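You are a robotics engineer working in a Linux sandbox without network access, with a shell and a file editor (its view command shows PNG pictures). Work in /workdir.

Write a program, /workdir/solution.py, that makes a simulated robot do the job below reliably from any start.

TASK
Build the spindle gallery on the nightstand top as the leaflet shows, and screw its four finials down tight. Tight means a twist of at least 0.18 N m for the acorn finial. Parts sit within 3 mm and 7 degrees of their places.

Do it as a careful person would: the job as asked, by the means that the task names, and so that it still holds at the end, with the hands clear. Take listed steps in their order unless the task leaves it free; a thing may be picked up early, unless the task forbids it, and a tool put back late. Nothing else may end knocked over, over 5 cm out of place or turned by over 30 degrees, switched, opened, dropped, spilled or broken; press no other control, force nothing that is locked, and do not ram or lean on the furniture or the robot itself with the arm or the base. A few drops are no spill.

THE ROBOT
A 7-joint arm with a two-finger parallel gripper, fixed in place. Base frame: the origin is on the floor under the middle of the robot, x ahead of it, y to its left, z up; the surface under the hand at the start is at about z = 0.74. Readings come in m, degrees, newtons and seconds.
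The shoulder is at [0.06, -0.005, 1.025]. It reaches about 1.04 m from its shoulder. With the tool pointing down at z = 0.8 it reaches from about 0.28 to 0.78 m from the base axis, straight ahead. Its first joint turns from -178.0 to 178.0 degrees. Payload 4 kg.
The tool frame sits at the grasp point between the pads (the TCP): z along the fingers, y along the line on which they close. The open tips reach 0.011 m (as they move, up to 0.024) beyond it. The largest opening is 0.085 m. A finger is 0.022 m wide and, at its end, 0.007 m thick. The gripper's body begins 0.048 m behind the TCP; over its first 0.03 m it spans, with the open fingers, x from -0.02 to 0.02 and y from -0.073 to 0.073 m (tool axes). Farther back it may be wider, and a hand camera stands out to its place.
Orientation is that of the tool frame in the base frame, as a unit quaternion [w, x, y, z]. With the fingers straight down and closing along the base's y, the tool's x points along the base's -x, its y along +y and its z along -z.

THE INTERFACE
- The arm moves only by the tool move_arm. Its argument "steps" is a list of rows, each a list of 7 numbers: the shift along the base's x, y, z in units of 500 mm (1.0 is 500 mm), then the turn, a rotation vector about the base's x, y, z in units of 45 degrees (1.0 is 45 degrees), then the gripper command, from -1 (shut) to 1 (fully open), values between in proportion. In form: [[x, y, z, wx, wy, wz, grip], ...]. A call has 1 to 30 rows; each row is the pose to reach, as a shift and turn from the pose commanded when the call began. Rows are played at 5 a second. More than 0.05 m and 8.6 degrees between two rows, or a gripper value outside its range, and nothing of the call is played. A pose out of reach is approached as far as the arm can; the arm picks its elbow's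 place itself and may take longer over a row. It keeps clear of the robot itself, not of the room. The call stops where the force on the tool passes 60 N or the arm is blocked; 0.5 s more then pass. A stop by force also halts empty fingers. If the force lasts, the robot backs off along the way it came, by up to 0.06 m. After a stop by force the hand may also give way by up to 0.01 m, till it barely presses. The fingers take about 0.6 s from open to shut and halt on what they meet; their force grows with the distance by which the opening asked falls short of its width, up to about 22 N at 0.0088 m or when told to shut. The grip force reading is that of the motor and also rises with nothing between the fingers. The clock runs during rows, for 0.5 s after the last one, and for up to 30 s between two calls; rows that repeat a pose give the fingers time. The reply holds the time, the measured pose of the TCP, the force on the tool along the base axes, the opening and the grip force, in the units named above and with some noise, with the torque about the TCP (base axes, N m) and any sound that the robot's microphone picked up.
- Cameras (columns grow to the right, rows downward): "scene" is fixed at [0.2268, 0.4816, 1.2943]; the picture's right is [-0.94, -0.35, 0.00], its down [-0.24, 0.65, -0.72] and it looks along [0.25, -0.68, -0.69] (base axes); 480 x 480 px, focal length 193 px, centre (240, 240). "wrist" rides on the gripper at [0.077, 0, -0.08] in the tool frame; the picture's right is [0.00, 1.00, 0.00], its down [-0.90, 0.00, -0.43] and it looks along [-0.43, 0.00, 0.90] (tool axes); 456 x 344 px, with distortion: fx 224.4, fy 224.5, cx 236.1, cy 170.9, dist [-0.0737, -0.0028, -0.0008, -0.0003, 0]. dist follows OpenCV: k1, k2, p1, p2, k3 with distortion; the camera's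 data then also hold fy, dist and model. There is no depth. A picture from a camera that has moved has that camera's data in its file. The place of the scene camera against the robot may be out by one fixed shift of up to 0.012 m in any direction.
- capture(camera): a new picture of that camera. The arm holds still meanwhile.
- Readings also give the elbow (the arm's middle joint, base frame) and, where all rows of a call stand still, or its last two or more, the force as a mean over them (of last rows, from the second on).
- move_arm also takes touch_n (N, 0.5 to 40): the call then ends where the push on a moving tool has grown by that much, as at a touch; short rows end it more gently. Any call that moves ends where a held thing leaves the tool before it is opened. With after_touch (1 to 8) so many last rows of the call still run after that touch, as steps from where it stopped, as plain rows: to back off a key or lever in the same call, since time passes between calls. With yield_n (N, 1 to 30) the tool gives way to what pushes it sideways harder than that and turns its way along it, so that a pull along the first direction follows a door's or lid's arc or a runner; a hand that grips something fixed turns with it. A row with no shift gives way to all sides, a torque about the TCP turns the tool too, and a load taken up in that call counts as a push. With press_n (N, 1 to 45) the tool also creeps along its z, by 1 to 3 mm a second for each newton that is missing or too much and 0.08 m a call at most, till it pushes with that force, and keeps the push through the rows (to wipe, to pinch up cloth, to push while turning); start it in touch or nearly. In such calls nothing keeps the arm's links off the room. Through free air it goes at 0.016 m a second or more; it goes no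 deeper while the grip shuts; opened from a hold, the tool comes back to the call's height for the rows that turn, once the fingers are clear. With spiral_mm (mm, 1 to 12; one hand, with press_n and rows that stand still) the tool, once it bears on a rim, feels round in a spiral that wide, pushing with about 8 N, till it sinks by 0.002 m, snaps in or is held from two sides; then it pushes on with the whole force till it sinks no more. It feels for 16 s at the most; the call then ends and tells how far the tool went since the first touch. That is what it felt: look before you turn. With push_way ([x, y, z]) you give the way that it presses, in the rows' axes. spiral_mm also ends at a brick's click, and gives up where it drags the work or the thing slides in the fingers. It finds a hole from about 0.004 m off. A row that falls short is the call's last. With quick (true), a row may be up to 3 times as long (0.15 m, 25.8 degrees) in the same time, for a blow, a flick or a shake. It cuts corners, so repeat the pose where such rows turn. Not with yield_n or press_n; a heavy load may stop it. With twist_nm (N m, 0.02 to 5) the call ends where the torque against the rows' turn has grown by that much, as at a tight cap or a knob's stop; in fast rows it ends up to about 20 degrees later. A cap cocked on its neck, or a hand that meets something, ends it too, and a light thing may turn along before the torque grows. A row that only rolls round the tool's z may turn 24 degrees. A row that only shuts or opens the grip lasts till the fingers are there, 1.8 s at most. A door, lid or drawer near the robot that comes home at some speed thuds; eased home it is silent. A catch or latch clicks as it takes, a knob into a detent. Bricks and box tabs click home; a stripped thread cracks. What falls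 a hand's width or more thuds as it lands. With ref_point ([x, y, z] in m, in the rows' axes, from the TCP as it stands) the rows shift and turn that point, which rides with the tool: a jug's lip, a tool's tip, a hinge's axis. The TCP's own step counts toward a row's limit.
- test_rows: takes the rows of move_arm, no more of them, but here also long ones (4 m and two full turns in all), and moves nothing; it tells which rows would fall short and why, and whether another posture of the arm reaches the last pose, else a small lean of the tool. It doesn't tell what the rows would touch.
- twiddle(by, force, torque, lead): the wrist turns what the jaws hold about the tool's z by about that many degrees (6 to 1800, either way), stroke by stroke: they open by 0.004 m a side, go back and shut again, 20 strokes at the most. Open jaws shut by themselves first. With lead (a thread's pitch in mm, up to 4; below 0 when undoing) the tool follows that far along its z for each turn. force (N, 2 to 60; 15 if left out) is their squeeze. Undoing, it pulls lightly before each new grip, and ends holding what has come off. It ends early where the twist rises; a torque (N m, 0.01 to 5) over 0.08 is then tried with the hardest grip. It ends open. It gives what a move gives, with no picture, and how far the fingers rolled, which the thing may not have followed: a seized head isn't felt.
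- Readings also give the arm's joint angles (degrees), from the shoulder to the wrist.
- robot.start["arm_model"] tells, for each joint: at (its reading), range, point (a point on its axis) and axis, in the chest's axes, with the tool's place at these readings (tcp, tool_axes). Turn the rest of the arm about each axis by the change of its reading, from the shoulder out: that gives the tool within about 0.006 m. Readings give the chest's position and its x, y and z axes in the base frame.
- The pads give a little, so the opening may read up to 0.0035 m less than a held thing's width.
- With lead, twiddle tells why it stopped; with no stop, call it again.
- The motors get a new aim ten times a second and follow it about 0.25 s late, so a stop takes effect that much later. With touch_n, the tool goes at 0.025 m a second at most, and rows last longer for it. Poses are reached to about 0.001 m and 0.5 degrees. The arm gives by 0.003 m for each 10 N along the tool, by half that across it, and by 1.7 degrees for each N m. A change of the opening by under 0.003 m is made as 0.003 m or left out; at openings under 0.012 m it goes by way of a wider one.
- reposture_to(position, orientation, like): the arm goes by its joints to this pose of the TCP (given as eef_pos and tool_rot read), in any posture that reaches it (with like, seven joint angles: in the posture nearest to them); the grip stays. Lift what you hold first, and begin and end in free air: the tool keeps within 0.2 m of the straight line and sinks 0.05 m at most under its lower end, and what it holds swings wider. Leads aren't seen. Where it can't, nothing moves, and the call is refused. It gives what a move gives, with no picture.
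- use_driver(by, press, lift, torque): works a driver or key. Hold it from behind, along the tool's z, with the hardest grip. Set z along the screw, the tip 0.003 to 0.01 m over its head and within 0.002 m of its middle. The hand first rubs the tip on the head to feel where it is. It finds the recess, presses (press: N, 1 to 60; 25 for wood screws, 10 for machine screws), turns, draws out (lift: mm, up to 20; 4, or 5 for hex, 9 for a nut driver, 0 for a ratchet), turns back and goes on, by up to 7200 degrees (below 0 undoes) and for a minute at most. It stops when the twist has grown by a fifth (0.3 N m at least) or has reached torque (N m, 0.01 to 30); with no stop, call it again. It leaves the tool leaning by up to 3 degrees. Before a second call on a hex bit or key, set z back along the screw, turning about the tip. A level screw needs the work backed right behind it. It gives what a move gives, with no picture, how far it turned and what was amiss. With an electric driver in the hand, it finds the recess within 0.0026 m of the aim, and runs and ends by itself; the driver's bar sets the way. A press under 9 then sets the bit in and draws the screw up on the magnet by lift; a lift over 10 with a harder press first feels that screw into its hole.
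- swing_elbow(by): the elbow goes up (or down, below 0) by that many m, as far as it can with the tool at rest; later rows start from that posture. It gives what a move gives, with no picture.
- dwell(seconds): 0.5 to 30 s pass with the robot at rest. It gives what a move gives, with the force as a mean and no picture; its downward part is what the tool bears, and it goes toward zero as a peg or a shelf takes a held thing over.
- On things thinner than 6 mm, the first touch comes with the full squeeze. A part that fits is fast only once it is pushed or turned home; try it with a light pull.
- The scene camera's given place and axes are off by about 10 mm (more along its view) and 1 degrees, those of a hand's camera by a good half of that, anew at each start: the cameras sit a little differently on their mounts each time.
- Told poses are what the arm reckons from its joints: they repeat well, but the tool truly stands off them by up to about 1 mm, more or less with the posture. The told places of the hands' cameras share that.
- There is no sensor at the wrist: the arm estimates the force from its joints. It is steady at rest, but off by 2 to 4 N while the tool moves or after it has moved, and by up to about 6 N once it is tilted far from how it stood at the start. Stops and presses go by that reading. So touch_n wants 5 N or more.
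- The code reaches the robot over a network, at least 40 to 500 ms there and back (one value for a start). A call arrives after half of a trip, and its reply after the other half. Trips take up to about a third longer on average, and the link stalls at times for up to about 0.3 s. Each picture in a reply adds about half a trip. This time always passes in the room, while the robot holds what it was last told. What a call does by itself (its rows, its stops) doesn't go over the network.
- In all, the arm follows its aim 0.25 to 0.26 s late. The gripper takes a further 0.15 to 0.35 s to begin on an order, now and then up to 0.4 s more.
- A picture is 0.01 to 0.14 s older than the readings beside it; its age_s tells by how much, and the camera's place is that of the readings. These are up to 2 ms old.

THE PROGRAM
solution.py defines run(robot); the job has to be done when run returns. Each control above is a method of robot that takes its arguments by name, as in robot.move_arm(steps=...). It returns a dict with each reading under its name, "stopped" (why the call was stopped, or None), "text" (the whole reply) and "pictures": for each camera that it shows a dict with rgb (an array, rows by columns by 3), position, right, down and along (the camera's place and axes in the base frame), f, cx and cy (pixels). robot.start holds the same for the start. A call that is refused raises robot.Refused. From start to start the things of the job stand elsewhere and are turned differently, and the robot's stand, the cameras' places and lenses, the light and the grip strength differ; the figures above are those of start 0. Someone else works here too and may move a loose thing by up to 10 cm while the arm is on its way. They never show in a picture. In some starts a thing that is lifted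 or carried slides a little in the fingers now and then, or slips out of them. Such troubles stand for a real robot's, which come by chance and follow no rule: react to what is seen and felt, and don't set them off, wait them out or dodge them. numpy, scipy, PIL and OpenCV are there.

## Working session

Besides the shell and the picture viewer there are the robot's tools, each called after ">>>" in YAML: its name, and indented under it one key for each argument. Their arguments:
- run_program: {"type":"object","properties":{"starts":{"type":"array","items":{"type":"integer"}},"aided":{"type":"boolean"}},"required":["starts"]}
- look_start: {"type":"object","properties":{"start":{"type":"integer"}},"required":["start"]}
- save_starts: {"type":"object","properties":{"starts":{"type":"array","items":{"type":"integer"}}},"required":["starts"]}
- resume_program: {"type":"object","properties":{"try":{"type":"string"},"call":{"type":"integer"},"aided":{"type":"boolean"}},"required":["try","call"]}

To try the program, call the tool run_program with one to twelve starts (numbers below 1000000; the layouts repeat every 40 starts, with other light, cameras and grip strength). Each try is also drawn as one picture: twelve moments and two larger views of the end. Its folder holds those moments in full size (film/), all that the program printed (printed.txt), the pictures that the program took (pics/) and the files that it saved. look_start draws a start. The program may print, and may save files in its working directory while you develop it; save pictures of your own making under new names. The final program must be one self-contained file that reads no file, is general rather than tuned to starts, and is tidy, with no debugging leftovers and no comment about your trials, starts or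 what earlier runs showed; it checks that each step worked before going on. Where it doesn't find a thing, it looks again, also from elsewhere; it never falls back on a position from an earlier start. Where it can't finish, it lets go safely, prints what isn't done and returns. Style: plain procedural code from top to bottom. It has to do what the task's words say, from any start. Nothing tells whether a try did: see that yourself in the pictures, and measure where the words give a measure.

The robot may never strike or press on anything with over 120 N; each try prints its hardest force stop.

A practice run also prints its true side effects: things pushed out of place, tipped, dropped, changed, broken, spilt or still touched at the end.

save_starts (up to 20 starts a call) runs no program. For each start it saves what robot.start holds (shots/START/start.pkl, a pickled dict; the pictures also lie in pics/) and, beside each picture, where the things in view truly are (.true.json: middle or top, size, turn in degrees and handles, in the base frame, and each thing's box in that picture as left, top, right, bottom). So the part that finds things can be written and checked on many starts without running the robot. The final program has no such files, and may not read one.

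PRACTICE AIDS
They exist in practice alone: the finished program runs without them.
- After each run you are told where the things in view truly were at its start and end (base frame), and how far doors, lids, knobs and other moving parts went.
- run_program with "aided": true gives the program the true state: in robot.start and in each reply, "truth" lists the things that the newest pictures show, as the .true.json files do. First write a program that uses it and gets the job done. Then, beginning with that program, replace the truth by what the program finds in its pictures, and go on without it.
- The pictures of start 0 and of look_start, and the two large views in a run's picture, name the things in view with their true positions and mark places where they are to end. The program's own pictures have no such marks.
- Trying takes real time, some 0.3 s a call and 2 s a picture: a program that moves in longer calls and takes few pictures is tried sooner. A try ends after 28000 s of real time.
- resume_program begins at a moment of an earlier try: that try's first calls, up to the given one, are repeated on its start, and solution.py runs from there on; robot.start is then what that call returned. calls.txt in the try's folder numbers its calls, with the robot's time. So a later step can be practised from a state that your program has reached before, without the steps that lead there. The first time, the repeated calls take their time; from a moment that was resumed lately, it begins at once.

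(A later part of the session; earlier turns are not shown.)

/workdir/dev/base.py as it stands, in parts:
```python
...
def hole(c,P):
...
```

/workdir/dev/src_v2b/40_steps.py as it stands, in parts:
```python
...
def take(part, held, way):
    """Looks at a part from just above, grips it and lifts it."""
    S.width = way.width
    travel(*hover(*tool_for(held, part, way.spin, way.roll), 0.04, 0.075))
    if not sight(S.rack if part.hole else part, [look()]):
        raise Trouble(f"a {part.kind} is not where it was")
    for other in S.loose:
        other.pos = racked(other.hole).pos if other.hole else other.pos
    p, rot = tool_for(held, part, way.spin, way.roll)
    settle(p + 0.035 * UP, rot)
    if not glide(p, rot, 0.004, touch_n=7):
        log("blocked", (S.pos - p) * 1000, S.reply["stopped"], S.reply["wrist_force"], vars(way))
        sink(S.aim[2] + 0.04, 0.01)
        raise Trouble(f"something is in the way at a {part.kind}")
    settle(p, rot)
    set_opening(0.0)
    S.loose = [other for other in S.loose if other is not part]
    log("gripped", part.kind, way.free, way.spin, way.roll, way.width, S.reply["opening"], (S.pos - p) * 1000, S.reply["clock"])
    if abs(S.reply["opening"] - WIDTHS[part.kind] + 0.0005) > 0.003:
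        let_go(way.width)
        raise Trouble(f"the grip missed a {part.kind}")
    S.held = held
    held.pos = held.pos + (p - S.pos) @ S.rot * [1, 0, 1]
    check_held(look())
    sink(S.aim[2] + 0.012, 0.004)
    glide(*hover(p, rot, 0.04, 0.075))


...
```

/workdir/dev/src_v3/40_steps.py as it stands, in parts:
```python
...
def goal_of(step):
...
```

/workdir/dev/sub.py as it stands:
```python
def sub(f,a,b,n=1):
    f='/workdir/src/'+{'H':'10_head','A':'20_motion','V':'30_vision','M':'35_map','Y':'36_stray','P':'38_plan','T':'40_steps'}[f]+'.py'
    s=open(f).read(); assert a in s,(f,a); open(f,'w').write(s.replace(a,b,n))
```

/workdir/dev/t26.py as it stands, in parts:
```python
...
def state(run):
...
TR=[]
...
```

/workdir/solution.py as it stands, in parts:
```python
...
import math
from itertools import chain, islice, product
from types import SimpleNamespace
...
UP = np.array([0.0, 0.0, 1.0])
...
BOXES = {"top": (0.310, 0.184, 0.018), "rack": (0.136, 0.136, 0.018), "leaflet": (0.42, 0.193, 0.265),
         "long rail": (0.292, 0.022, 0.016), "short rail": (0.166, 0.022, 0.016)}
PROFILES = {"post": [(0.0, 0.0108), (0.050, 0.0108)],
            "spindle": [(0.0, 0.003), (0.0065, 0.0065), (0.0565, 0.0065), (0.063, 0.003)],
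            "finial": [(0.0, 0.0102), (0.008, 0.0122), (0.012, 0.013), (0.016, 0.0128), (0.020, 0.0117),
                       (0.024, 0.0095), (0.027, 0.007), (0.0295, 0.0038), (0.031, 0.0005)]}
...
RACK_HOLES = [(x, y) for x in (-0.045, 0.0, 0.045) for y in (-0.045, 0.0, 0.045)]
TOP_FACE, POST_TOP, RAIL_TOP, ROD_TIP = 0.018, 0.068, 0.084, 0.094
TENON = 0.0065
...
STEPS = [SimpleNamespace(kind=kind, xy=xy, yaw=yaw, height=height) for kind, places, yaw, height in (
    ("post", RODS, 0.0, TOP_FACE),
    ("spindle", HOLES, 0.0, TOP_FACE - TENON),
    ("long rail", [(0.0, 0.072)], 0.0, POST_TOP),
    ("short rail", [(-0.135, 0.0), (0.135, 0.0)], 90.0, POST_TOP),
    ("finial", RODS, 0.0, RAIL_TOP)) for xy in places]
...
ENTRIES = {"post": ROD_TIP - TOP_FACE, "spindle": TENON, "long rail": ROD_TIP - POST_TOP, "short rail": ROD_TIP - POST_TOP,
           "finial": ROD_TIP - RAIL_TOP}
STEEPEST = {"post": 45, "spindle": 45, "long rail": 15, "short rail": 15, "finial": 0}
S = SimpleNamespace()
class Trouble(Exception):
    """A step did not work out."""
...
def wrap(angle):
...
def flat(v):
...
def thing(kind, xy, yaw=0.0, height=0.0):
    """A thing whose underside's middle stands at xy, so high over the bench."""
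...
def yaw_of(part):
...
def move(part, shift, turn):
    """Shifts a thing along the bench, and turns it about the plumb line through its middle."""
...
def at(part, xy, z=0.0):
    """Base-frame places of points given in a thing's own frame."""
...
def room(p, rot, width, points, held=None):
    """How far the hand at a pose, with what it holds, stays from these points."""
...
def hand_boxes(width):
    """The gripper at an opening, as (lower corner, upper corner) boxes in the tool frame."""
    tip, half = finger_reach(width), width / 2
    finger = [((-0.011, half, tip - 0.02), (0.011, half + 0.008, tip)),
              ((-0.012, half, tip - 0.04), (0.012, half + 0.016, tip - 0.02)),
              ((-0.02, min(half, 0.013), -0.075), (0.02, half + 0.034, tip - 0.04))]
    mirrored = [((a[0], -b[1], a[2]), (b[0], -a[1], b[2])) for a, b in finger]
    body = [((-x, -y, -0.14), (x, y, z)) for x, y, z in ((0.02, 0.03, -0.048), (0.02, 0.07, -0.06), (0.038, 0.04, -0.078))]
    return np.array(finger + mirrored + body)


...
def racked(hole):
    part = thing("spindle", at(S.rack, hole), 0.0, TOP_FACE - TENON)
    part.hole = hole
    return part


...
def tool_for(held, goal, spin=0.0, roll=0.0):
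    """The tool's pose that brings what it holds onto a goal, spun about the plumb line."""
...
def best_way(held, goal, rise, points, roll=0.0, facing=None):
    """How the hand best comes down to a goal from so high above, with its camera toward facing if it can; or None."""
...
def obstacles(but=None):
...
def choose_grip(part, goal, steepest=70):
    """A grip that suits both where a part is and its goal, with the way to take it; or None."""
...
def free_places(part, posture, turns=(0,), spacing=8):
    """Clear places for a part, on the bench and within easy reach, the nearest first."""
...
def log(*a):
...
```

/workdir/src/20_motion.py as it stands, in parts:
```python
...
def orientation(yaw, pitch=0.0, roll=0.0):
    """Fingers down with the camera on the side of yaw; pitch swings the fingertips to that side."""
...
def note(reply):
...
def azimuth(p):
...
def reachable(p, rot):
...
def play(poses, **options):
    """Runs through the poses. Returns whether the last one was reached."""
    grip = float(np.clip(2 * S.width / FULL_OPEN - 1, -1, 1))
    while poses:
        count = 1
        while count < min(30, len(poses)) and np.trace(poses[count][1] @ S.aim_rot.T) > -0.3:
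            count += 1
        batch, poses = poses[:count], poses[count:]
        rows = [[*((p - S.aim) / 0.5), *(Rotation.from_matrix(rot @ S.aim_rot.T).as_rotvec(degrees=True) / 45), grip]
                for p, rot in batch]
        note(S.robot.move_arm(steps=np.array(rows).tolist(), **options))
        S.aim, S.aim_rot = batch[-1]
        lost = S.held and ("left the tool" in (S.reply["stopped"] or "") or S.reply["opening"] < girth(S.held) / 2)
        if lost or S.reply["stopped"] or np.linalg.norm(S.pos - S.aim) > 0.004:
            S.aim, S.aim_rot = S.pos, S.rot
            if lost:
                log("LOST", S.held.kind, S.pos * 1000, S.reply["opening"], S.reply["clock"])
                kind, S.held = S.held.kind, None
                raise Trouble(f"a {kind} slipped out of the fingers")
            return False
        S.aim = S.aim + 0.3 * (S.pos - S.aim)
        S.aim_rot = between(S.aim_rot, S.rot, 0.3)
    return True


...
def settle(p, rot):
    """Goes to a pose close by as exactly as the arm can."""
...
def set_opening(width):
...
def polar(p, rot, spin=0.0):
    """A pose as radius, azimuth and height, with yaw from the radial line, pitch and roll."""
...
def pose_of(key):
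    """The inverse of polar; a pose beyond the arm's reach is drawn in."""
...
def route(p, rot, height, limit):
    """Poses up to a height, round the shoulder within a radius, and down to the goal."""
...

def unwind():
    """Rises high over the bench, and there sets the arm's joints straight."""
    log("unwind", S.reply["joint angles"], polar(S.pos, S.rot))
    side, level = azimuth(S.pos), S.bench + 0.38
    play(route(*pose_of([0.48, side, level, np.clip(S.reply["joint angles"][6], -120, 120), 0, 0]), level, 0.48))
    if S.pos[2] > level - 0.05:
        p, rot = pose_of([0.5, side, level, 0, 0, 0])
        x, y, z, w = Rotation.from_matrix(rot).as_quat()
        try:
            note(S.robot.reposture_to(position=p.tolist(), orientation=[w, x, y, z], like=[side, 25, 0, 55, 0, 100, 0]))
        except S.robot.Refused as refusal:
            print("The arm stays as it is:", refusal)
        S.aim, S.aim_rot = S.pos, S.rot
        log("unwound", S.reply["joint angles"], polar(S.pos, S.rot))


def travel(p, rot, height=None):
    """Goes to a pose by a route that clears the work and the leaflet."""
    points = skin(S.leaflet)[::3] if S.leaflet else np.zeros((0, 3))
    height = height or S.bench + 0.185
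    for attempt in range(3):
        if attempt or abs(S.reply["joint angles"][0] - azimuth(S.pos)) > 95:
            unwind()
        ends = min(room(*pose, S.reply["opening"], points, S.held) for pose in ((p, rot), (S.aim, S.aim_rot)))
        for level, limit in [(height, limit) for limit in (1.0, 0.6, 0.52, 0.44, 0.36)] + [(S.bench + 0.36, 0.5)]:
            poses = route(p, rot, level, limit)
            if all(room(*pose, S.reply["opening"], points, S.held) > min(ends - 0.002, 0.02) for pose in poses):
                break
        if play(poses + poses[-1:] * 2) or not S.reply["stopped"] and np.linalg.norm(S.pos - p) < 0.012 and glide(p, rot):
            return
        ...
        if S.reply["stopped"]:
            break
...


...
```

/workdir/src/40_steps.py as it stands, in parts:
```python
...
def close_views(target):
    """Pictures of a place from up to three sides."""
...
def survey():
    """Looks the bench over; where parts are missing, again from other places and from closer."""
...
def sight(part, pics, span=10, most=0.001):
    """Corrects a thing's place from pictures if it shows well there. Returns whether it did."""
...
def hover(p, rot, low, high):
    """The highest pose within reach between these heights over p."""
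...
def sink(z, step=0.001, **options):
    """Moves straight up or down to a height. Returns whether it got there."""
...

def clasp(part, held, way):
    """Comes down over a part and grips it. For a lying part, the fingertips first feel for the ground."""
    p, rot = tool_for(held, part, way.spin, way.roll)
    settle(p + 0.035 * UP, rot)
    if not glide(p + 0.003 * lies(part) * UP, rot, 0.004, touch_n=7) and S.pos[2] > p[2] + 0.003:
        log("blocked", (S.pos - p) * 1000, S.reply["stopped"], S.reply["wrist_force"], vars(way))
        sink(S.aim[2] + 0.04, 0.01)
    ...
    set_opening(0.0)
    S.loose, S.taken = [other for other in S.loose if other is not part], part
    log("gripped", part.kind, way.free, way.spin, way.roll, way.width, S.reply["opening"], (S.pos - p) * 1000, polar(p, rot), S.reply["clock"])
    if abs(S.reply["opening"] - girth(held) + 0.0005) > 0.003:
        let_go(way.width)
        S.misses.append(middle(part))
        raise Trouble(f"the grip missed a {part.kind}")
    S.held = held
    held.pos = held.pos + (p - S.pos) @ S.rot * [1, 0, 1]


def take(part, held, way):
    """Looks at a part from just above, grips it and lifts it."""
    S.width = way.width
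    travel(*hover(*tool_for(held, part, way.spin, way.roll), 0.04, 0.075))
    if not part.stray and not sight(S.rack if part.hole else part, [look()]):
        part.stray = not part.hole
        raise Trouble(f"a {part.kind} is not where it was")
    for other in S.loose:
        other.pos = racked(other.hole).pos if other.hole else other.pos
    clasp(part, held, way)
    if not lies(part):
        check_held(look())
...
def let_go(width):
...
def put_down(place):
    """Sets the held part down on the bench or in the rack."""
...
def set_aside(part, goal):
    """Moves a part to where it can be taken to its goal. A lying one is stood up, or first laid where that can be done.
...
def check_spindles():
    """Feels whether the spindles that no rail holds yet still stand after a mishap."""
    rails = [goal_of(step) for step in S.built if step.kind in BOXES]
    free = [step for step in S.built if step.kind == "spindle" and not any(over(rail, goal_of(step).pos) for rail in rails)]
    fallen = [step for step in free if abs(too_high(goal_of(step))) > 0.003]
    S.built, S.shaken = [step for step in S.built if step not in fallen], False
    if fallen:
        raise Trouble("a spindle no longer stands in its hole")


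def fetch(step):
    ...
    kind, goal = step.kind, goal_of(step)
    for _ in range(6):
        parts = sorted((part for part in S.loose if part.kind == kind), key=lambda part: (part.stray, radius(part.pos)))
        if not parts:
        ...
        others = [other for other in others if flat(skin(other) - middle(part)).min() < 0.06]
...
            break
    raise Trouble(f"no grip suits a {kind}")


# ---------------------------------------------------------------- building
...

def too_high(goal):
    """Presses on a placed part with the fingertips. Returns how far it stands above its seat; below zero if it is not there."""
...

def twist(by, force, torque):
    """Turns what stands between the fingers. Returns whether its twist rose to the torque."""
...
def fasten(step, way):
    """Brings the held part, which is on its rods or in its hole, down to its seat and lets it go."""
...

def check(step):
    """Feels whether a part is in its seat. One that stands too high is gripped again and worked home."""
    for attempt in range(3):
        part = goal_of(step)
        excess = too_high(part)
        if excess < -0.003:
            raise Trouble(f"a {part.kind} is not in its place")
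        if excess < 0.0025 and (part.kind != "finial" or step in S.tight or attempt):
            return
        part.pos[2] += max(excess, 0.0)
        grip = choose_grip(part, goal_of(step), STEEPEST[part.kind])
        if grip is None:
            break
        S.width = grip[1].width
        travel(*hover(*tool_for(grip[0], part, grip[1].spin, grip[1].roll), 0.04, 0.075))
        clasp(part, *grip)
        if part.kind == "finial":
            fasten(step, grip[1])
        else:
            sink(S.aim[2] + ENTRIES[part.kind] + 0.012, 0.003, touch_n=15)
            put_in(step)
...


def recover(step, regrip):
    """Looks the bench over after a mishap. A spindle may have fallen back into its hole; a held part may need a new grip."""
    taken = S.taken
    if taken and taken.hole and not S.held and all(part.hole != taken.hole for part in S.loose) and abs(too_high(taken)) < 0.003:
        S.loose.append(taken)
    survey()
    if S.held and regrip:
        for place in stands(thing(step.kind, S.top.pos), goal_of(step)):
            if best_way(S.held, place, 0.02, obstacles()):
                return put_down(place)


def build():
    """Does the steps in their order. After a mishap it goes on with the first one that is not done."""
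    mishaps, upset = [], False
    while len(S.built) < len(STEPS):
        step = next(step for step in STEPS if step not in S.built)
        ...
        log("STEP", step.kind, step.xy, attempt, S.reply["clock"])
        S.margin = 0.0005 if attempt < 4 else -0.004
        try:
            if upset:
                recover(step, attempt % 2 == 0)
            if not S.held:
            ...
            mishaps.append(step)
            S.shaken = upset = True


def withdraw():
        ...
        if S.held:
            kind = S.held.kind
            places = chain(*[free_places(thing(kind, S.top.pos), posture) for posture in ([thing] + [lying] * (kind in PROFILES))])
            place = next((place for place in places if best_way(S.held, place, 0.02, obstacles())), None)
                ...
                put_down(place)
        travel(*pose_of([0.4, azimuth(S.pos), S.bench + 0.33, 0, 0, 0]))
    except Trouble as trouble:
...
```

```bash
cd /workdir && cat > /tmp/e7.py <<'EOF'
exec(open('/workdir/dev/sub.py').read())
sub('H','''              ((-0.012, half, tip - 0.04), (0.012, half + 0.016, tip - 0.02)),
              ((-0.02, min(half, 0.013), -0.075), (0.02, half + 0.034, tip - 0.04))]
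''','''              ((-0.012, half, tip - 0.04), (0.012, half + 0.016, tip - 0.02)),
              ((-0.014, half, tip - 0.05), (0.014, half + 0.034, tip - 0.04)),
              ((-0.02, min(half, 0.013), -0.075), (0.02, half + 0.034, tip - 0.048))]
''')
f='/workdir/src/20_motion.py'; s=open(f).read()
a=s.index('def unwind():'); b=s.index('def travel(')
s=s[:a]+'''def unwind():
    """Rises high over the bench, and there sets the arm's joints straight."""
    log("unwind", S.reply["joint angles"], polar(S.pos, S.rot))
    side, level = azimuth(S.pos), S.bench + 0.38
    for turn in (0, -20, 20, 0, -40, 40, 0, -20, 20):
        play(route(*pose_of([0.48, side, level, np.clip(S.reply["joint angles"][6], -120, 120), 0, 0]), level, 0.48))
        if S.pos[2] > level - 0.08:
            p, rot = pose_of([0.5, side + turn, level, 0, 0, 0])
            x, y, z, w = Rotation.from_matrix(rot).as_quat()
            with suppress(S.robot.Refused):
                note(S.robot.reposture_to(position=p.tolist(), orientation=[w, x, y, z], like=[side + turn, 25, 0, 55, 0, 100, 0]))
                S.aim, S.aim_rot = S.pos, S.rot
                log("unwound", S.reply["joint angles"], polar(S.pos, S.rot))
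                return


'''+s[b:]
s=s.replace('''        if attempt or abs(S.reply["joint angles"][0] - azimuth(S.pos)) > 95:
''','''        if attempt or abs(S.reply["joint angles"][0] - azimuth(S.pos)) > 95 or S.reply["joint angles"][5] < 0:
''').replace('''                kind, S.held = S.held.kind, None
''','''                kind, S.held = S.held.kind, None
                S.shaken = S.shaken or kind != "post"
''')
open(f,'w').write(s)
sub('H','from itertools','from contextlib import suppress\nfrom itertools')
sub('M','''thing("spindle", at(S.rack, hole), 0.0, TOP_FACE - TENON)''','''thing("spindle", at(S.rack, hole), yaw_of(S.rack), TOP_FACE - TENON)''')

f='/workdir/src/40_steps.py'; s=open(f).read()
a=s.index('def too_high(goal):'); b=s.index('def twist(')
th=s[a:b]; s=s[:a]+s[b:]
th+='''def straighten(spindle):
    """Closes the fingers loosely round a spindle from two sides, which rights it if it leans in its hole."""
    points = obstacles()
    points = points[flat(points - spindle.pos) > 0.01]
    for turn in (45, 135):
        yaws = sorted(yaw_of(spindle) + turn + np.array([0, 180]), key=lambda yaw: abs(wrap(yaw - azimuth(spindle.pos))))
        for width, pitch, yaw in product((0.064, 0.052, 0.04, 0.03), (0, 10, 20, 30, -15, 40), yaws):
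            rot = orientation(yaw, pitch)
            p = spindle.pos + 0.05 * UP - 0.017 * rot[:, 2]
            if reachable(p, rot) and reachable(p + 0.05 * UP, rot) and min(room(p, rot, w, points) for w in (width, 0.017)) > 0.002:
                S.width = width
                travel(p + 0.05 * UP, rot, p[2] + 0.05 if flat(S.pos - p) < 0.06 else None)
                if glide(p, rot, 0.004, touch_n=6):
                    set_opening(0.017)
                log("straighten", width, polar(p, rot), (S.pos - p) * 1000, S.reply["opening"])
                S.width = max(S.width, 0.028)
                sink(p[2] + 0.05, 0.008)
                break


def in_its_hole(spindle):
    """Rights a spindle, and feels whether it then stands in its hole."""
    straighten(spindle)
    return abs(too_high(spindle)) < 0.003


'''
s=s.replace('def clasp(part, held, way):',th+'def clasp(part, held, way):')
s=s.replace('''    p, rot = tool_for(held, part, way.spin, way.roll)
    settle(p + 0.035 * UP, rot)
''','''    p, rot = tool_for(held, part, way.spin, way.roll)
    S.taken = part
    settle(p + 0.035 * UP, rot)
''').replace('''    S.loose, S.taken = [other for other in S.loose if other is not part], part
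''','''    S.loose = [other for other in S.loose if other is not part]
''').replace('''    let_go(way.width)
    move(place, (0.0, 0.0), way.spin)
    S.loose.append(place)

''','''    let_go(way.width)
    S.loose.append(place)
    if place.hole:
        straighten(place)
    else:
        move(place, (0.0, 0.0), way.spin)


def set_down():
    """Sets the held part down at a clear place on the bench."""
    near = thing(S.held.kind, S.top.pos)
    postures = [thing] + [lying] * (near.kind in PROFILES)
    for place in chain(*[free_places(near, posture, (0, 45, 90, 135), 16) for posture in postures]):
        way = best_way(S.held, place, 0.02, obstacles())
        if way and way.free > 0.004:
            return put_down(place)

''').replace('''    fallen = [step for step in free if abs(too_high(goal_of(step))) > 0.003]
    S.built, S.shaken = [step for step in S.built if step not in fallen], False
''','''    sight(S.top, close_views(S.top.pos), 6)
    fallen = [step for step in free if not in_its_hole(goal_of(step))]
    S.built, S.shaken = [step for step in S.built if step not in fallen], bool(fallen)
''').replace('''    """Feels whether the spindles that no rail holds yet still stand after a mishap."""''','''    """After something has fallen, makes sure that the spindles that no rail holds yet still stand upright."""''')
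s=s.replace('''        if not any(set_aside(other, goal_of(next(later for later in STEPS if later.kind == other.kind))) for other in others):
            break
''','''        if not any(set_aside(other, goal_of(next(later for later in STEPS if later.kind == other.kind))) for other in others):
            if S.margin < 0:
                break
            S.margin = -0.004
''').replace('''    for _ in range(6):
        parts = sorted(''','''    S.margin = 0.0005
    for _ in range(8):
        parts = sorted(''').replace('''        S.margin = 0.0005 if attempt < 4 else -0.004
''','')
a=s.index('def check(step):'); b=s.index('def build():')
s=s[:a]+'''def check(step):
    """Feels whether a part is in its seat. If it stands too high it is gripped again: a finial is turned on, others are lifted off."""
    for attempt in range(3):
        part = goal_of(step)
        excess = too_high(part)
        if part.kind == "spindle" and abs(excess) > 0.0025:
            straighten(part)
            excess = too_high(part)
        if excess < -0.003:
            raise Trouble(f"a {part.kind} is not in its place")
        if excess < 0.0025 and (part.kind != "finial" or step in S.tight or attempt):
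            return
        part.pos[2] += max(excess, 0.0)
        grip = choose_grip(part, goal_of(step), STEEPEST[part.kind])
        if grip is None:
            break
        S.width = grip[1].width
        travel(*hover(*tool_for(grip[0], part, grip[1].spin, grip[1].roll), 0.04, 0.075))
        clasp(part, *grip)
        if part.kind != "finial":
            sink(S.aim[2] + ENTRIES[part.kind] + 0.012, 0.003, touch_n=15)
            S.shaken = S.shaken or part.kind in BOXES
            break
        fasten(step, grip[1])
    raise Trouble(f"a {step.kind} does not go down to its seat")


def recover(regrip):
    """Looks the bench over after a mishap. A spindle may have stayed in the rack, and a held part may need a new grip."""
    taken, S.taken = S.taken, None
    if taken and taken.hole and not S.held:
        S.loose = [part for part in S.loose if part.hole != taken.hole]
        if in_its_hole(taken):
            S.loose.append(taken)
    survey()
    if S.held and (regrip or S.shaken and S.held.kind in BOXES):
        set_down()


'''+s[b:]
s=s.replace('recover(step, attempt % 2 == 0)','recover(attempt % 2 == 0)').replace('            S.shaken = upset = True\n','            upset = True\n')
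a=s.index('''            kind = S.held.kind
            places = chain('''); b=s.index('''        travel(*pose_of([0.4, azimuth''')
s=s[:a]+'            set_down()\n'+s[b:]
open(f,'w').write(s)
EOF
python3 /tmp/e7.py && python3 dev/build.py && python3 -c "import ast;ast.parse(open('solution.py').read())" && cat > /tmp/t4.py <<'EOF'
exec(open('/workdir/dev/t26.py').read().split("if __name__")[0])
def travel(p,rot,h=None): TR.append((round(S.width*1000),round(polar(p,rot)[3]),round(polar(p,rot)[4])))
glide=sink=set_opening=lambda *a,**k: True
S.reply={'opening':0}
for run in ['030_start41','030_start58','033_start19','033_start23','030_start9','031_start24']:
    state(run)
    for n in (13,14):
        S.built=STEPS[:n]; out=[]
        for st in STEPS[4 if n==13 else 9:13]:
            TR.clear(); straighten(goal_of(st)); out.append(list(TR))
        print(run,n,' '.join('|'+' '.join('%d/%d/%d'%t for t in o) for o in out))
    out=[]
    for h in RACK_HOLES:
        TR.clear(); straighten(racked(h)); out.append(list(TR))
    print('   rack',' '.join('|'+' '.join('%d/%d/%d'%t for t in o) for o in out))
EOF
python3 /tmp/t4.py
```

```text
1627 lines
030_start41 13 |64/-66/0 64/24/0 |64/-63/0 64/27/0 |64/-59/0 64/31/0 |64/-55/0 64/35/0 |64/-52/0 64/38/0 |64/-71/0 64/19/0 |64/-73/0 64/17/0 |64/-48/0 64/42/0 |64/-48/0 64/42/0
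030_start41 14 |64/-71/0 64/19/30 |64/-73/0 64/17/0 |64/-48/30 64/42/0 |64/-48/0 64/42/0
   rack |64/2/0 64/-88/0 |64/-1/0 64/89/0 |64/-4/0 64/86/0 |64/5/0 64/-85/0 |64/2/0 64/-88/0 |64/-1/10 |64/7/0 64/-83/0 |64/4/10 |64/2/10
030_start58 13 |64/-71/0 64/19/0 |64/-68/0 64/22/0 |64/-64/0 64/26/0 |64/-61/0 64/29/0 |64/-57/0 64/33/0 |64/-77/0 64/13/0 |64/-79/0 64/11/0 |64/-53/0 64/37/0 |64/-54/0 64/36/0
030_start58 14 |64/-77/0 64/13/30 |64/-79/0 64/11/0 |64/-54/30 64/37/0 |64/-54/0 64/36/0
   rack |64/9/0 64/-81/0 |64/6/0 64/-84/0 |64/3/0 64/-87/0 |64/12/0 64/-78/0 |64/8/0 64/-82/0 |64/5/0 64/-85/0 |64/14/0 64/-76/0 |64/11/0 64/-79/0 |64/8/0 64/-82/0
033_start19 13 |64/-77/0 64/13/0 |64/-73/0 64/17/0 |64/-70/0 64/20/0 |64/-66/0 64/24/0 |64/-63/0 64/27/0 |64/-82/0 64/8/0 |64/-84/0 64/6/0 |64/-60/0 64/30/0 |64/-61/0 64/29/0
033_start19 14 |64/-82/0 64/8/30 |64/-84/0 64/6/0 |64/-60/30 64/30/0 |64/-61/0 64/29/0
   rack |64/5/0 64/-85/0 |64/2/0 64/-88/0 |64/-1/0 64/89/0 |64/8/0 64/-82/0 |64/5/0 64/-85/0 |64/2/0 64/-88/0 |64/10/0 64/-80/0 |64/7/0 64/-83/0 |64/5/10 64/-86/10
033_start23 13 |64/-54/0 64/36/0 |64/-60/0 64/30/0 |64/-66/0 64/24/0 |64/-71/0 64/19/0 |64/-76/0 64/14/0 |64/-48/0 64/42/0 |64/-48/0 64/42/0 |64/-78/0 64/12/0 |64/-75/0 64/15/0
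033_start23 14 |64/-48/0 64/-139/30 |64/-48/0 64/42/0 |64/103/30 64/12/0 |64/-75/0 64/15/0
   rack |64/-7/0 64/83/0 |64/-10/0 64/80/0 |64/-12/0 64/78/0 |64/-4/0 64/86/0 |64/-6/0 64/84/0 |64/-9/0 64/81/0 |64/0/0 64/90/0 |64/-3/0 64/87/0 |64/-6/0 64/84/0
030_start9 13 |64/-82/0 64/8/0 |64/-78/0 64/12/0 |64/-74/0 64/16/0 |64/-70/0 64/20/0 |64/-65/0 64/25/0 |64/-89/0 64/1/0 |64/88/0 64/-2/0 |64/-62/0 64/28/0 |64/-64/0 64/26/0
030_start9 14 |64/-89/0 52/1/20 |64/88/0 64/-2/0 |64/-63/30 64/28/0 |64/-64/0 64/26/0
   rack |64/-12/0 64/78/0 |64/-14/0 64/76/0 |64/-16/0 64/74/0 |64/-8/0 64/82/0 |64/-10/0 64/80/0 |64/-13/0 64/77/0 |64/-4/0 64/86/0 |64/-7/0 64/83/0 |64/-9/0 64/81/0
031_start24 13 |64/-80/0 64/10/0 |64/-77/0 64/13/0 |64/-73/0 64/17/0 |64/-70/0 64/20/0 |64/-66/0 64/24/0 |64/-85/0 64/5/0 |64/-88/0 64/2/0 |64/-63/0 64/27/0 |64/-65/0 64/25/0
031_start24 14 |64/-85/0 64/5/30 |64/-88/0 64/2/0 |64/-64/30 64/27/0 |64/-65/0 64/25/0
   rack |64/9/0 64/-81/0 |64/6/0 64/-84/0 |64/3/0 64/-87/0 |64/12/0 64/-78/0 |64/8/0 64/-82/0 |64/5/0 64/-85/0 |64/14/0 64/-76/0 |64/11/0 64/-79/0 |64/8/0 64/-82/0
```

```bash
cd /workdir && ls && wc -l src/* && cat src/10_head.py src/20_motion.py
```

```text
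dev
pics
runs
shots
solution.py
src
start0
  194 src/10_head.py
  172 src/20_motion.py
  289 src/30_vision.py
  109 src/35_map.py
  126 src/36_stray.py
  118 src/38_plan.py
  567 src/40_steps.py
 1575 total
"""Builds the spindle gallery on the nightstand top and screws its four finials tight.

Lengths are in metres and angles in degrees, in the robot's base frame.
"""
import math
from contextlib import suppress
from itertools import chain, islice, product
from types import SimpleNamespace

import cv2
import numpy as np
from scipy.optimize import least_squares
from scipy.spatial.transform import Rotation

FULL_OPEN = 0.085
CAMERA_PLACE = np.array([0.077, 0.0, -0.08])
CAMERA_TILT = 25.5
CAMERA_AXES = Rotation.from_euler("ZX", [90.0, -CAMERA_TILT], degrees=True).as_matrix()
WRIST_BOXES = [((0.035, -0.018, -0.125), (0.1, 0.018, -0.072)), ((0.035, -0.05, -0.18), (0.088, 0.05, -0.13)),
               ((-0.06, -0.02, -0.125), (-0.035, 0.02, -0.07)), ((-0.048, -0.048, -0.36), (0.048, 0.048, -0.12))]
UP = np.array([0.0, 0.0, 1.0])

# Boxes as length, width and height; turned parts as (height, radius) along their outline.
BOXES = {"top": (0.310, 0.184, 0.018), "rack": (0.136, 0.136, 0.018), "leaflet": (0.42, 0.193, 0.265),
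         "long rail": (0.292, 0.022, 0.016), "short rail": (0.166, 0.022, 0.016)}
PROFILES = {"post": [(0.0, 0.0108), (0.050, 0.0108)],
            "spindle": [(0.0, 0.003), (0.0065, 0.0065), (0.0565, 0.0065), (0.063, 0.003)],
            "finial": [(0.0, 0.0102), (0.008, 0.0122), (0.012, 0.013), (0.016, 0.0128), (0.020, 0.0117),
                       (0.024, 0.0095), (0.027, 0.007), (0.0295, 0.0038), (0.031, 0.0005)]}
MIDDLES = {"post": 0.025, "spindle": 0.0315, "finial": 0.012}
COUNTS = {"post": 4, "spindle": 9, "long rail": 1, "short rail": 2, "finial": 4}

# Places on the nightstand top, in its own frame, and heights over the bench.
RODS = [(-0.135, 0.072), (0.135, 0.072), (-0.135, -0.072), (0.135, -0.072)]
HOLES = [(x, 0.072) for x in (-0.09, -0.045, 0.0, 0.045, 0.09)] + [(x, y) for x in (-0.135, 0.135) for y in (0.024, -0.024)]
RACK_HOLES = [(x, y) for x in (-0.045, 0.0, 0.045) for y in (-0.045, 0.0, 0.045)]
TOP_FACE, POST_TOP, RAIL_TOP, ROD_TIP = 0.018, 0.068, 0.084, 0.094
TENON = 0.0065

# The leaflet's steps in their order: part, place, yaw and height. A short rail's x points to its notched end.
STEPS = [SimpleNamespace(kind=kind, xy=xy, yaw=yaw, height=height) for kind, places, yaw, height in (
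    ("post", RODS, 0.0, TOP_FACE),
    ("spindle", HOLES, 0.0, TOP_FACE - TENON),
    ("long rail", [(0.0, 0.072)], 0.0, POST_TOP),
    ("short rail", [(-0.135, 0.0), (0.135, 0.0)], 90.0, POST_TOP),
    ("finial", RODS, 0.0, RAIL_TOP)) for xy in places]

# For each part: its width, how high it is gripped, and how far above its seat it meets the rod's tip or the hole's rim.
WIDTHS = {"post": 0.0216, "spindle": 0.013, "long rail": 0.022, "short rail": 0.022, "finial": 0.026}
GRIP_HEIGHTS = {"post": 0.035, "spindle": 0.0435, "long rail": 0.0165, "short rail": 0.0165, "finial": 0.017}
ENTRIES = {"post": ROD_TIP - TOP_FACE, "spindle": TENON, "long rail": ROD_TIP - POST_TOP, "short rail": ROD_TIP - POST_TOP,
           "finial": ROD_TIP - RAIL_TOP}

STEEPEST = {"post": 45, "spindle": 45, "long rail": 15, "short rail": 15, "finial": 0}

S = SimpleNamespace()


class Trouble(Exception):
    """A step did not work out."""


# ---------------------------------------------------------------- geometry

def wrap(angle):
    return (angle + 180.0) % 360.0 - 180.0


def heading(v):
    return math.degrees(math.atan2(v[1], v[0]))


def unit(angle):
    return np.array([math.cos(math.radians(angle)), math.sin(math.radians(angle)), 0.0])


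def spun(angle):
    return np.c_[unit(angle), unit(angle + 90.0), UP]


def flat(v):
    return np.linalg.norm(np.asarray(v)[..., :2], axis=-1)


def thing(kind, xy, yaw=0.0, height=0.0):
    """A thing whose underside's middle stands at xy, so high over the bench."""
    return SimpleNamespace(kind=kind, pos=np.array([xy[0], xy[1], S.bench + height]), rot=spun(yaw), hole=None, stray=False)


def lying(kind, xy, yaw=0.0, height=0.0):
    """A turned part on its side, with its middle over xy and its upper end toward yaw."""
    part = thing(kind, xy[:2] - MIDDLES[kind] * unit(yaw)[:2], yaw, height + WIDTHS[kind] / 2)
    part.rot, part.stray = np.c_[-UP, unit(yaw + 90.0), unit(yaw)], True
    return part


def lies(part):
    return part.rot[2, 2] < 0.7


def middle(part):
    return part.pos + MIDDLES.get(part.kind, 0.0) * part.rot[:, 2]


def yaw_of(part):
    return heading(part.rot[:, 1]) - 90.0


def move(part, shift, turn):
    """Shifts a thing along the bench, and turns it about the plumb line through its middle."""
    part.pos = middle(part) + spun(turn) @ (part.pos - middle(part)) + [shift[0], shift[1], 0.0]
    part.rot = spun(turn) @ part.rot


def at(part, xy, z=0.0):
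    """Base-frame places of points given in a thing's own frame."""
    xy = np.asarray(xy, float)
    return part.pos + xy @ part.rot[:, :2].T + z * part.rot[:, 2]


def goal_of(step):
    return thing(step.kind, at(S.top, step.xy), yaw_of(S.top) + step.yaw, step.height)


def carried(part, pos, rot):
    """A thing given in a frame, as it stands when that frame has this place and these axes."""
    return SimpleNamespace(kind=part.kind, pos=pos + rot @ part.pos, rot=rot @ part.rot, hole=None, stray=False)


def relative(part, pos, rot):
    """The inverse of carried."""
    return carried(part, -rot.T @ pos, rot.T)


def cloud(part):
    """Points that span a thing's convex hull."""
    if part.kind in BOXES:
        length, width, height = BOXES[part.kind]
        local = np.array([(x * length, y * width, z) for x in (-0.5, 0.5) for y in (-0.5, 0.5) for z in (0, height)])
    else:
        local = np.array([r * unit(a) + z * UP for z, r in PROFILES[part.kind] for a in range(0, 360, 10)])
    return part.pos + local @ part.rot.T


def girth(held):
    """The width of a held thing between the fingers."""
    return np.ptp(cloud(held)[:, 1])


def skin(part):
    """Points all over what a hand from above can meet of a thing. The leaflet stands like a roof."""
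    if part.kind not in BOXES:
        return cloud(part)
    length, width, height = BOXES[part.kind]
    x, y = np.meshgrid(*[np.linspace(-size / 2, size / 2, int(size / 0.005) + 2) for size in (length, width)])
    z = height * (1 - 2 * np.abs(y) / width) if part.kind == "leaflet" else np.full_like(x, height)
    local = np.c_[x.ravel(), y.ravel(), z.ravel()]
    if part.kind == "top":
        local = np.vstack([local, [(*rod, z) for rod in RODS for z in np.linspace(TOP_FACE, ROD_TIP, 12)]])
    return part.pos + local @ part.rot.T


def gap(points, boxes):
    """The least distance from the points to any of the boxes; below zero inside one."""
    beyond = np.maximum(boxes[:, None, 0] - points, points - boxes[:, None, 1])
    return (np.linalg.norm(np.maximum(beyond, 0), axis=2) + np.minimum(beyond.max(axis=2), 0)).min(initial=1.0)


def room(p, rot, width, points, held=None):
    """How far the hand at a pose, with what it holds, stays from these points."""
    boxes = [*hand_boxes(width), *WRIST_BOXES] + ([(cloud(held).min(axis=0), cloud(held).max(axis=0))] if held else [])
    return gap((points[flat(points - p) < 0.24] - p) @ rot, np.array(boxes))


def lowest(p, rot):
    """How low the wrist and its camera hang at a pose."""
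    return p[2] + (np.array(WRIST_BOXES) * rot[2]).min(axis=1).sum(axis=1).min()


def hand_boxes(width):
    """The gripper at an opening, as (lower corner, upper corner) boxes in the tool frame."""
    tip, half = finger_reach(width), width / 2
    finger = [((-0.011, half, tip - 0.02), (0.011, half + 0.008, tip)),
              ((-0.012, half, tip - 0.04), (0.012, half + 0.016, tip - 0.02)),
              ((-0.014, half, tip - 0.05), (0.014, half + 0.034, tip - 0.04)),
              ((-0.02, min(half, 0.013), -0.075), (0.02, half + 0.034, tip - 0.048))]
    mirrored = [((a[0], -b[1], a[2]), (b[0], -a[1], b[2])) for a, b in finger]
    body = [((-x, -y, -0.14), (x, y, z)) for x, y, z in ((0.02, 0.03, -0.048), (0.02, 0.07, -0.06), (0.038, 0.04, -0.078))]
    return np.array(finger + mirrored + body)


def finger_reach(width):
    """How far the fingertips stand out beyond the grasp point."""
    return math.sqrt(0.0572 ** 2 - (width / 2 - 0.0015) ** 2) - 0.0322 + 0.0035 * width / FULL_OPEN


# ---------------------------------------------------------------- the arm

def orientation(yaw, pitch=0.0, roll=0.0):
    """Fingers down with the camera on the side of yaw; pitch swings the fingertips to that side."""
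    return Rotation.from_euler("ZYX", [yaw, -pitch, 180.0 + roll], degrees=True).as_matrix()


def note(reply):
    w, x, y, z = reply["tool_rot"]
    S.reply, S.rot, S.pos = reply, Rotation.from_quat([x, y, z, w]).as_matrix(), np.array(reply["eef_pos"]) + S.bias


def wake(robot):
    S.robot, S.bias, S.mount, S.bench = robot, np.zeros(3), np.zeros(6), 0.74
    S.top = S.rack = S.leaflet = S.held = S.taken = None
    S.loose, S.built, S.tight, S.offsets, S.misses = [], [], [], [], []
    S.clutter, S.margin, S.shaken = np.zeros((601, 601), np.uint8), 0.0005, False
    note(robot.start)
    S.aim, S.aim_rot, S.width = S.pos, S.rot, FULL_OPEN
    model = robot.start["arm_model"]
    joints = np.array(model["point"])
    S.shoulder = np.array(robot.start["chest position"]) + [joints[0, 0], joints[0, 1], joints[1, 2]]
    S.upper, S.fore = np.linalg.norm(joints[3] - joints[1]), np.linalg.norm(joints[5] - joints[3])
    S.hand = np.linalg.norm(np.array(model["tcp"]) - joints[5])
    S.reach = S.upper + S.fore - 0.008


def azimuth(p):
    return heading(np.asarray(p)[:2] - S.shoulder[:2])


def radius(p):
    return flat(np.asarray(p)[..., :2] - S.shoulder[:2])


def reachable(p, rot):
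    wrist = p - S.hand * rot[:, 2] - S.shoulder
    span = np.linalg.norm(wrist)
    if not 0.262 < span < S.reach or rot[2, 2] > -0.3 or abs(polar(p, rot)[3]) > 160:
        return False
    out = unit(heading(wrist))
    rise = math.asin(wrist[2] / span) + math.acos((S.upper ** 2 + span ** 2 - S.fore ** 2) / (2 * S.upper * span))
    forearm = (wrist - S.upper * (out * math.cos(rise) + UP * math.sin(rise))) / S.fore
    return np.cross(forearm, rot[:, 2]) @ np.cross(UP, out) > 0.17 and forearm @ rot[:, 2] > -0.28


def play(poses, **options):
    """Runs through the poses. Returns whether the last one was reached."""
    grip = float(np.clip(2 * S.width / FULL_OPEN - 1, -1, 1))
    while poses:
        count = 1
        while count < min(30, len(poses)) and np.trace(poses[count][1] @ S.aim_rot.T) > -0.3:
            count += 1
        batch, poses = poses[:count], poses[count:]
        rows = [[*((p - S.aim) / 0.5), *(Rotation.from_matrix(rot @ S.aim_rot.T).as_rotvec(degrees=True) / 45), grip]
                for p, rot in batch]
        note(S.robot.move_arm(steps=np.array(rows).tolist(), **options))
        S.aim, S.aim_rot = batch[-1]
        lost = S.held and ("left the tool" in (S.reply["stopped"] or "") or S.reply["opening"] < girth(S.held) / 2)
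        if lost or S.reply["stopped"] or np.linalg.norm(S.pos - S.aim) > 0.004:
            S.aim, S.aim_rot = S.pos, S.rot
            if lost:
                log("LOST", S.held.kind, S.pos * 1000, S.reply["opening"], S.reply["clock"])
                kind, S.held = S.held.kind, None
                S.shaken = S.shaken or kind != "post"
                raise Trouble(f"a {kind} slipped out of the fingers")
            return False
        S.aim = S.aim + 0.3 * (S.pos - S.aim)
        S.aim_rot = between(S.aim_rot, S.rot, 0.3)
    return True


def between(first, last, share):
    return Rotation.from_rotvec(share * Rotation.from_matrix(last @ first.T).as_rotvec()).as_matrix() @ first


def glide(p, rot=None, step=0.015, **options):
    """Moves in a straight line. Returns whether it got there."""
    rot = S.aim_rot if rot is None else rot
    turn = math.degrees(Rotation.from_matrix(rot @ S.aim_rot.T).magnitude())
    count = max(math.ceil(np.linalg.norm(p - S.aim) / step), math.ceil(turn / 5), 1)
    return play([(S.aim + (p - S.aim) * (i + 1) / count, between(S.aim_rot, rot, (i + 1) / count)) for i in range(count)], **options)


def settle(p, rot):
    """Goes to a pose close by as exactly as the arm can."""
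    glide(p, rot)
    for _ in range(3):
        if flat(S.pos - p) < 0.00045:
            break
        glide(S.aim + (p - S.pos) * [1, 1, 0], rot)


def set_opening(width):
    S.width = width
    play([(S.aim, S.aim_rot)] * 2)


def polar(p, rot, spin=0.0):
    """A pose as radius, azimuth and height, with yaw from the radial line, pitch and roll."""
    yaw, pitch, roll = Rotation.from_matrix(rot).as_euler("ZYX", degrees=True)
    return np.array([radius(p), azimuth(p), p[2], spin + wrap(yaw - azimuth(p) - spin), -pitch, wrap(roll - 180.0)])


def pose_of(key):
    """The inverse of polar; a pose beyond the arm's reach is drawn in."""
    p, rot = S.shoulder * [1, 1, 0] + key[0] * unit(key[1]) + key[2] * UP, orientation(key[1] + key[3], key[4], key[5])
    wrist = p - S.hand * rot[:, 2] - S.shoulder
    excess = flat(wrist) - math.sqrt((S.reach - 0.0002) ** 2 - wrist[2] ** 2)
    return p - max(excess, 0.0) * unit(heading(wrist)), rot


def route(p, rot, height, limit):
    """Poses up to a height, round the shoulder within a radius, and down to the goal."""
    first, last = polar(S.aim, S.aim_rot, np.clip(S.reply["joint angles"][6], -90, 90)), polar(p, rot)
    keys = np.array([first, first, first, last, last, last])
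    keys[1:5, 2] = np.maximum(keys[1:5, 2], height)
    keys[2:4, 0] = np.minimum(keys[2:4, 0], limit)
    for key in keys[1:5]:
        while np.abs(key[4:]).max() > 3 and not reachable(*pose_of(key)):
            key[4:] *= 0.9
    poses = []
    for a, b in zip(keys, keys[1:]):
        d = b - a
        shift = math.hypot(d[0], d[2], max(a[0], b[0]) * math.radians(d[1]))
        count = math.ceil(max(shift / 0.035, math.hypot(d[1] + d[3], d[4], d[5]) / 7.0))
        poses += [pose_of(a + d * (i + 1) / count) for i in range(count)]
    return poses or [(p, rot)]


def unwind():
    """Rises high over the bench, and there sets the arm's joints straight."""
    log("unwind", S.reply["joint angles"], polar(S.pos, S.rot))
    side, level = azimuth(S.pos), S.bench + 0.38
    for turn in (0, -20, 20, 0, -40, 40, 0, -20, 20):
        play(route(*pose_of([0.48, side, level, np.clip(S.reply["joint angles"][6], -120, 120), 0, 0]), level, 0.48))
        if S.pos[2] > level - 0.08:
            p, rot = pose_of([0.5, side + turn, level, 0, 0, 0])
            x, y, z, w = Rotation.from_matrix(rot).as_quat()
            with suppress(S.robot.Refused):
                note(S.robot.reposture_to(position=p.tolist(), orientation=[w, x, y, z], like=[side + turn, 25, 0, 55, 0, 100, 0]))
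                S.aim, S.aim_rot = S.pos, S.rot
                log("unwound", S.reply["joint angles"], polar(S.pos, S.rot))
                return


def travel(p, rot, height=None):
    """Goes to a pose by a route that clears the work and the leaflet."""
    points = skin(S.leaflet)[::3] if S.leaflet else np.zeros((0, 3))
    height = height or S.bench + 0.185
    for attempt in range(3):
        if attempt or abs(S.reply["joint angles"][0] - azimuth(S.pos)) > 95 or S.reply["joint angles"][5] < 0:
            unwind()
        ends = min(room(*pose, S.reply["opening"], points, S.held) for pose in ((p, rot), (S.aim, S.aim_rot)))
        for level, limit in [(height, limit) for limit in (1.0, 0.6, 0.52, 0.44, 0.36)] + [(S.bench + 0.36, 0.5)]:
            poses = route(p, rot, level, limit)
            if all(room(*pose, S.reply["opening"], points, S.held) > min(ends - 0.002, 0.02) for pose in poses):
                break
        if play(poses + poses[-1:] * 2) or not S.reply["stopped"] and np.linalg.norm(S.pos - p) < 0.012 and glide(p, rot):
            return
        log("travel stopped", S.reply["stopped"], (S.pos - p) * 1000, S.reply["joint angles"], [l for l in S.reply["text"].split("\n") if "reach" in l])
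        if S.reply["stopped"]:
            break
    raise Trouble("the arm was stopped on its way")


def view_pose(target, distance, yaw, pitch, above=0.0):
    """The pose from which a target shows so many degrees above the middle of the picture."""
    rot, sight = orientation(yaw, pitch), math.radians(CAMERA_TILT - above)
    return target - rot @ (distance * np.array([-math.sin(sight), 0.0, math.cos(sight)]) + CAMERA_PLACE), rot
```

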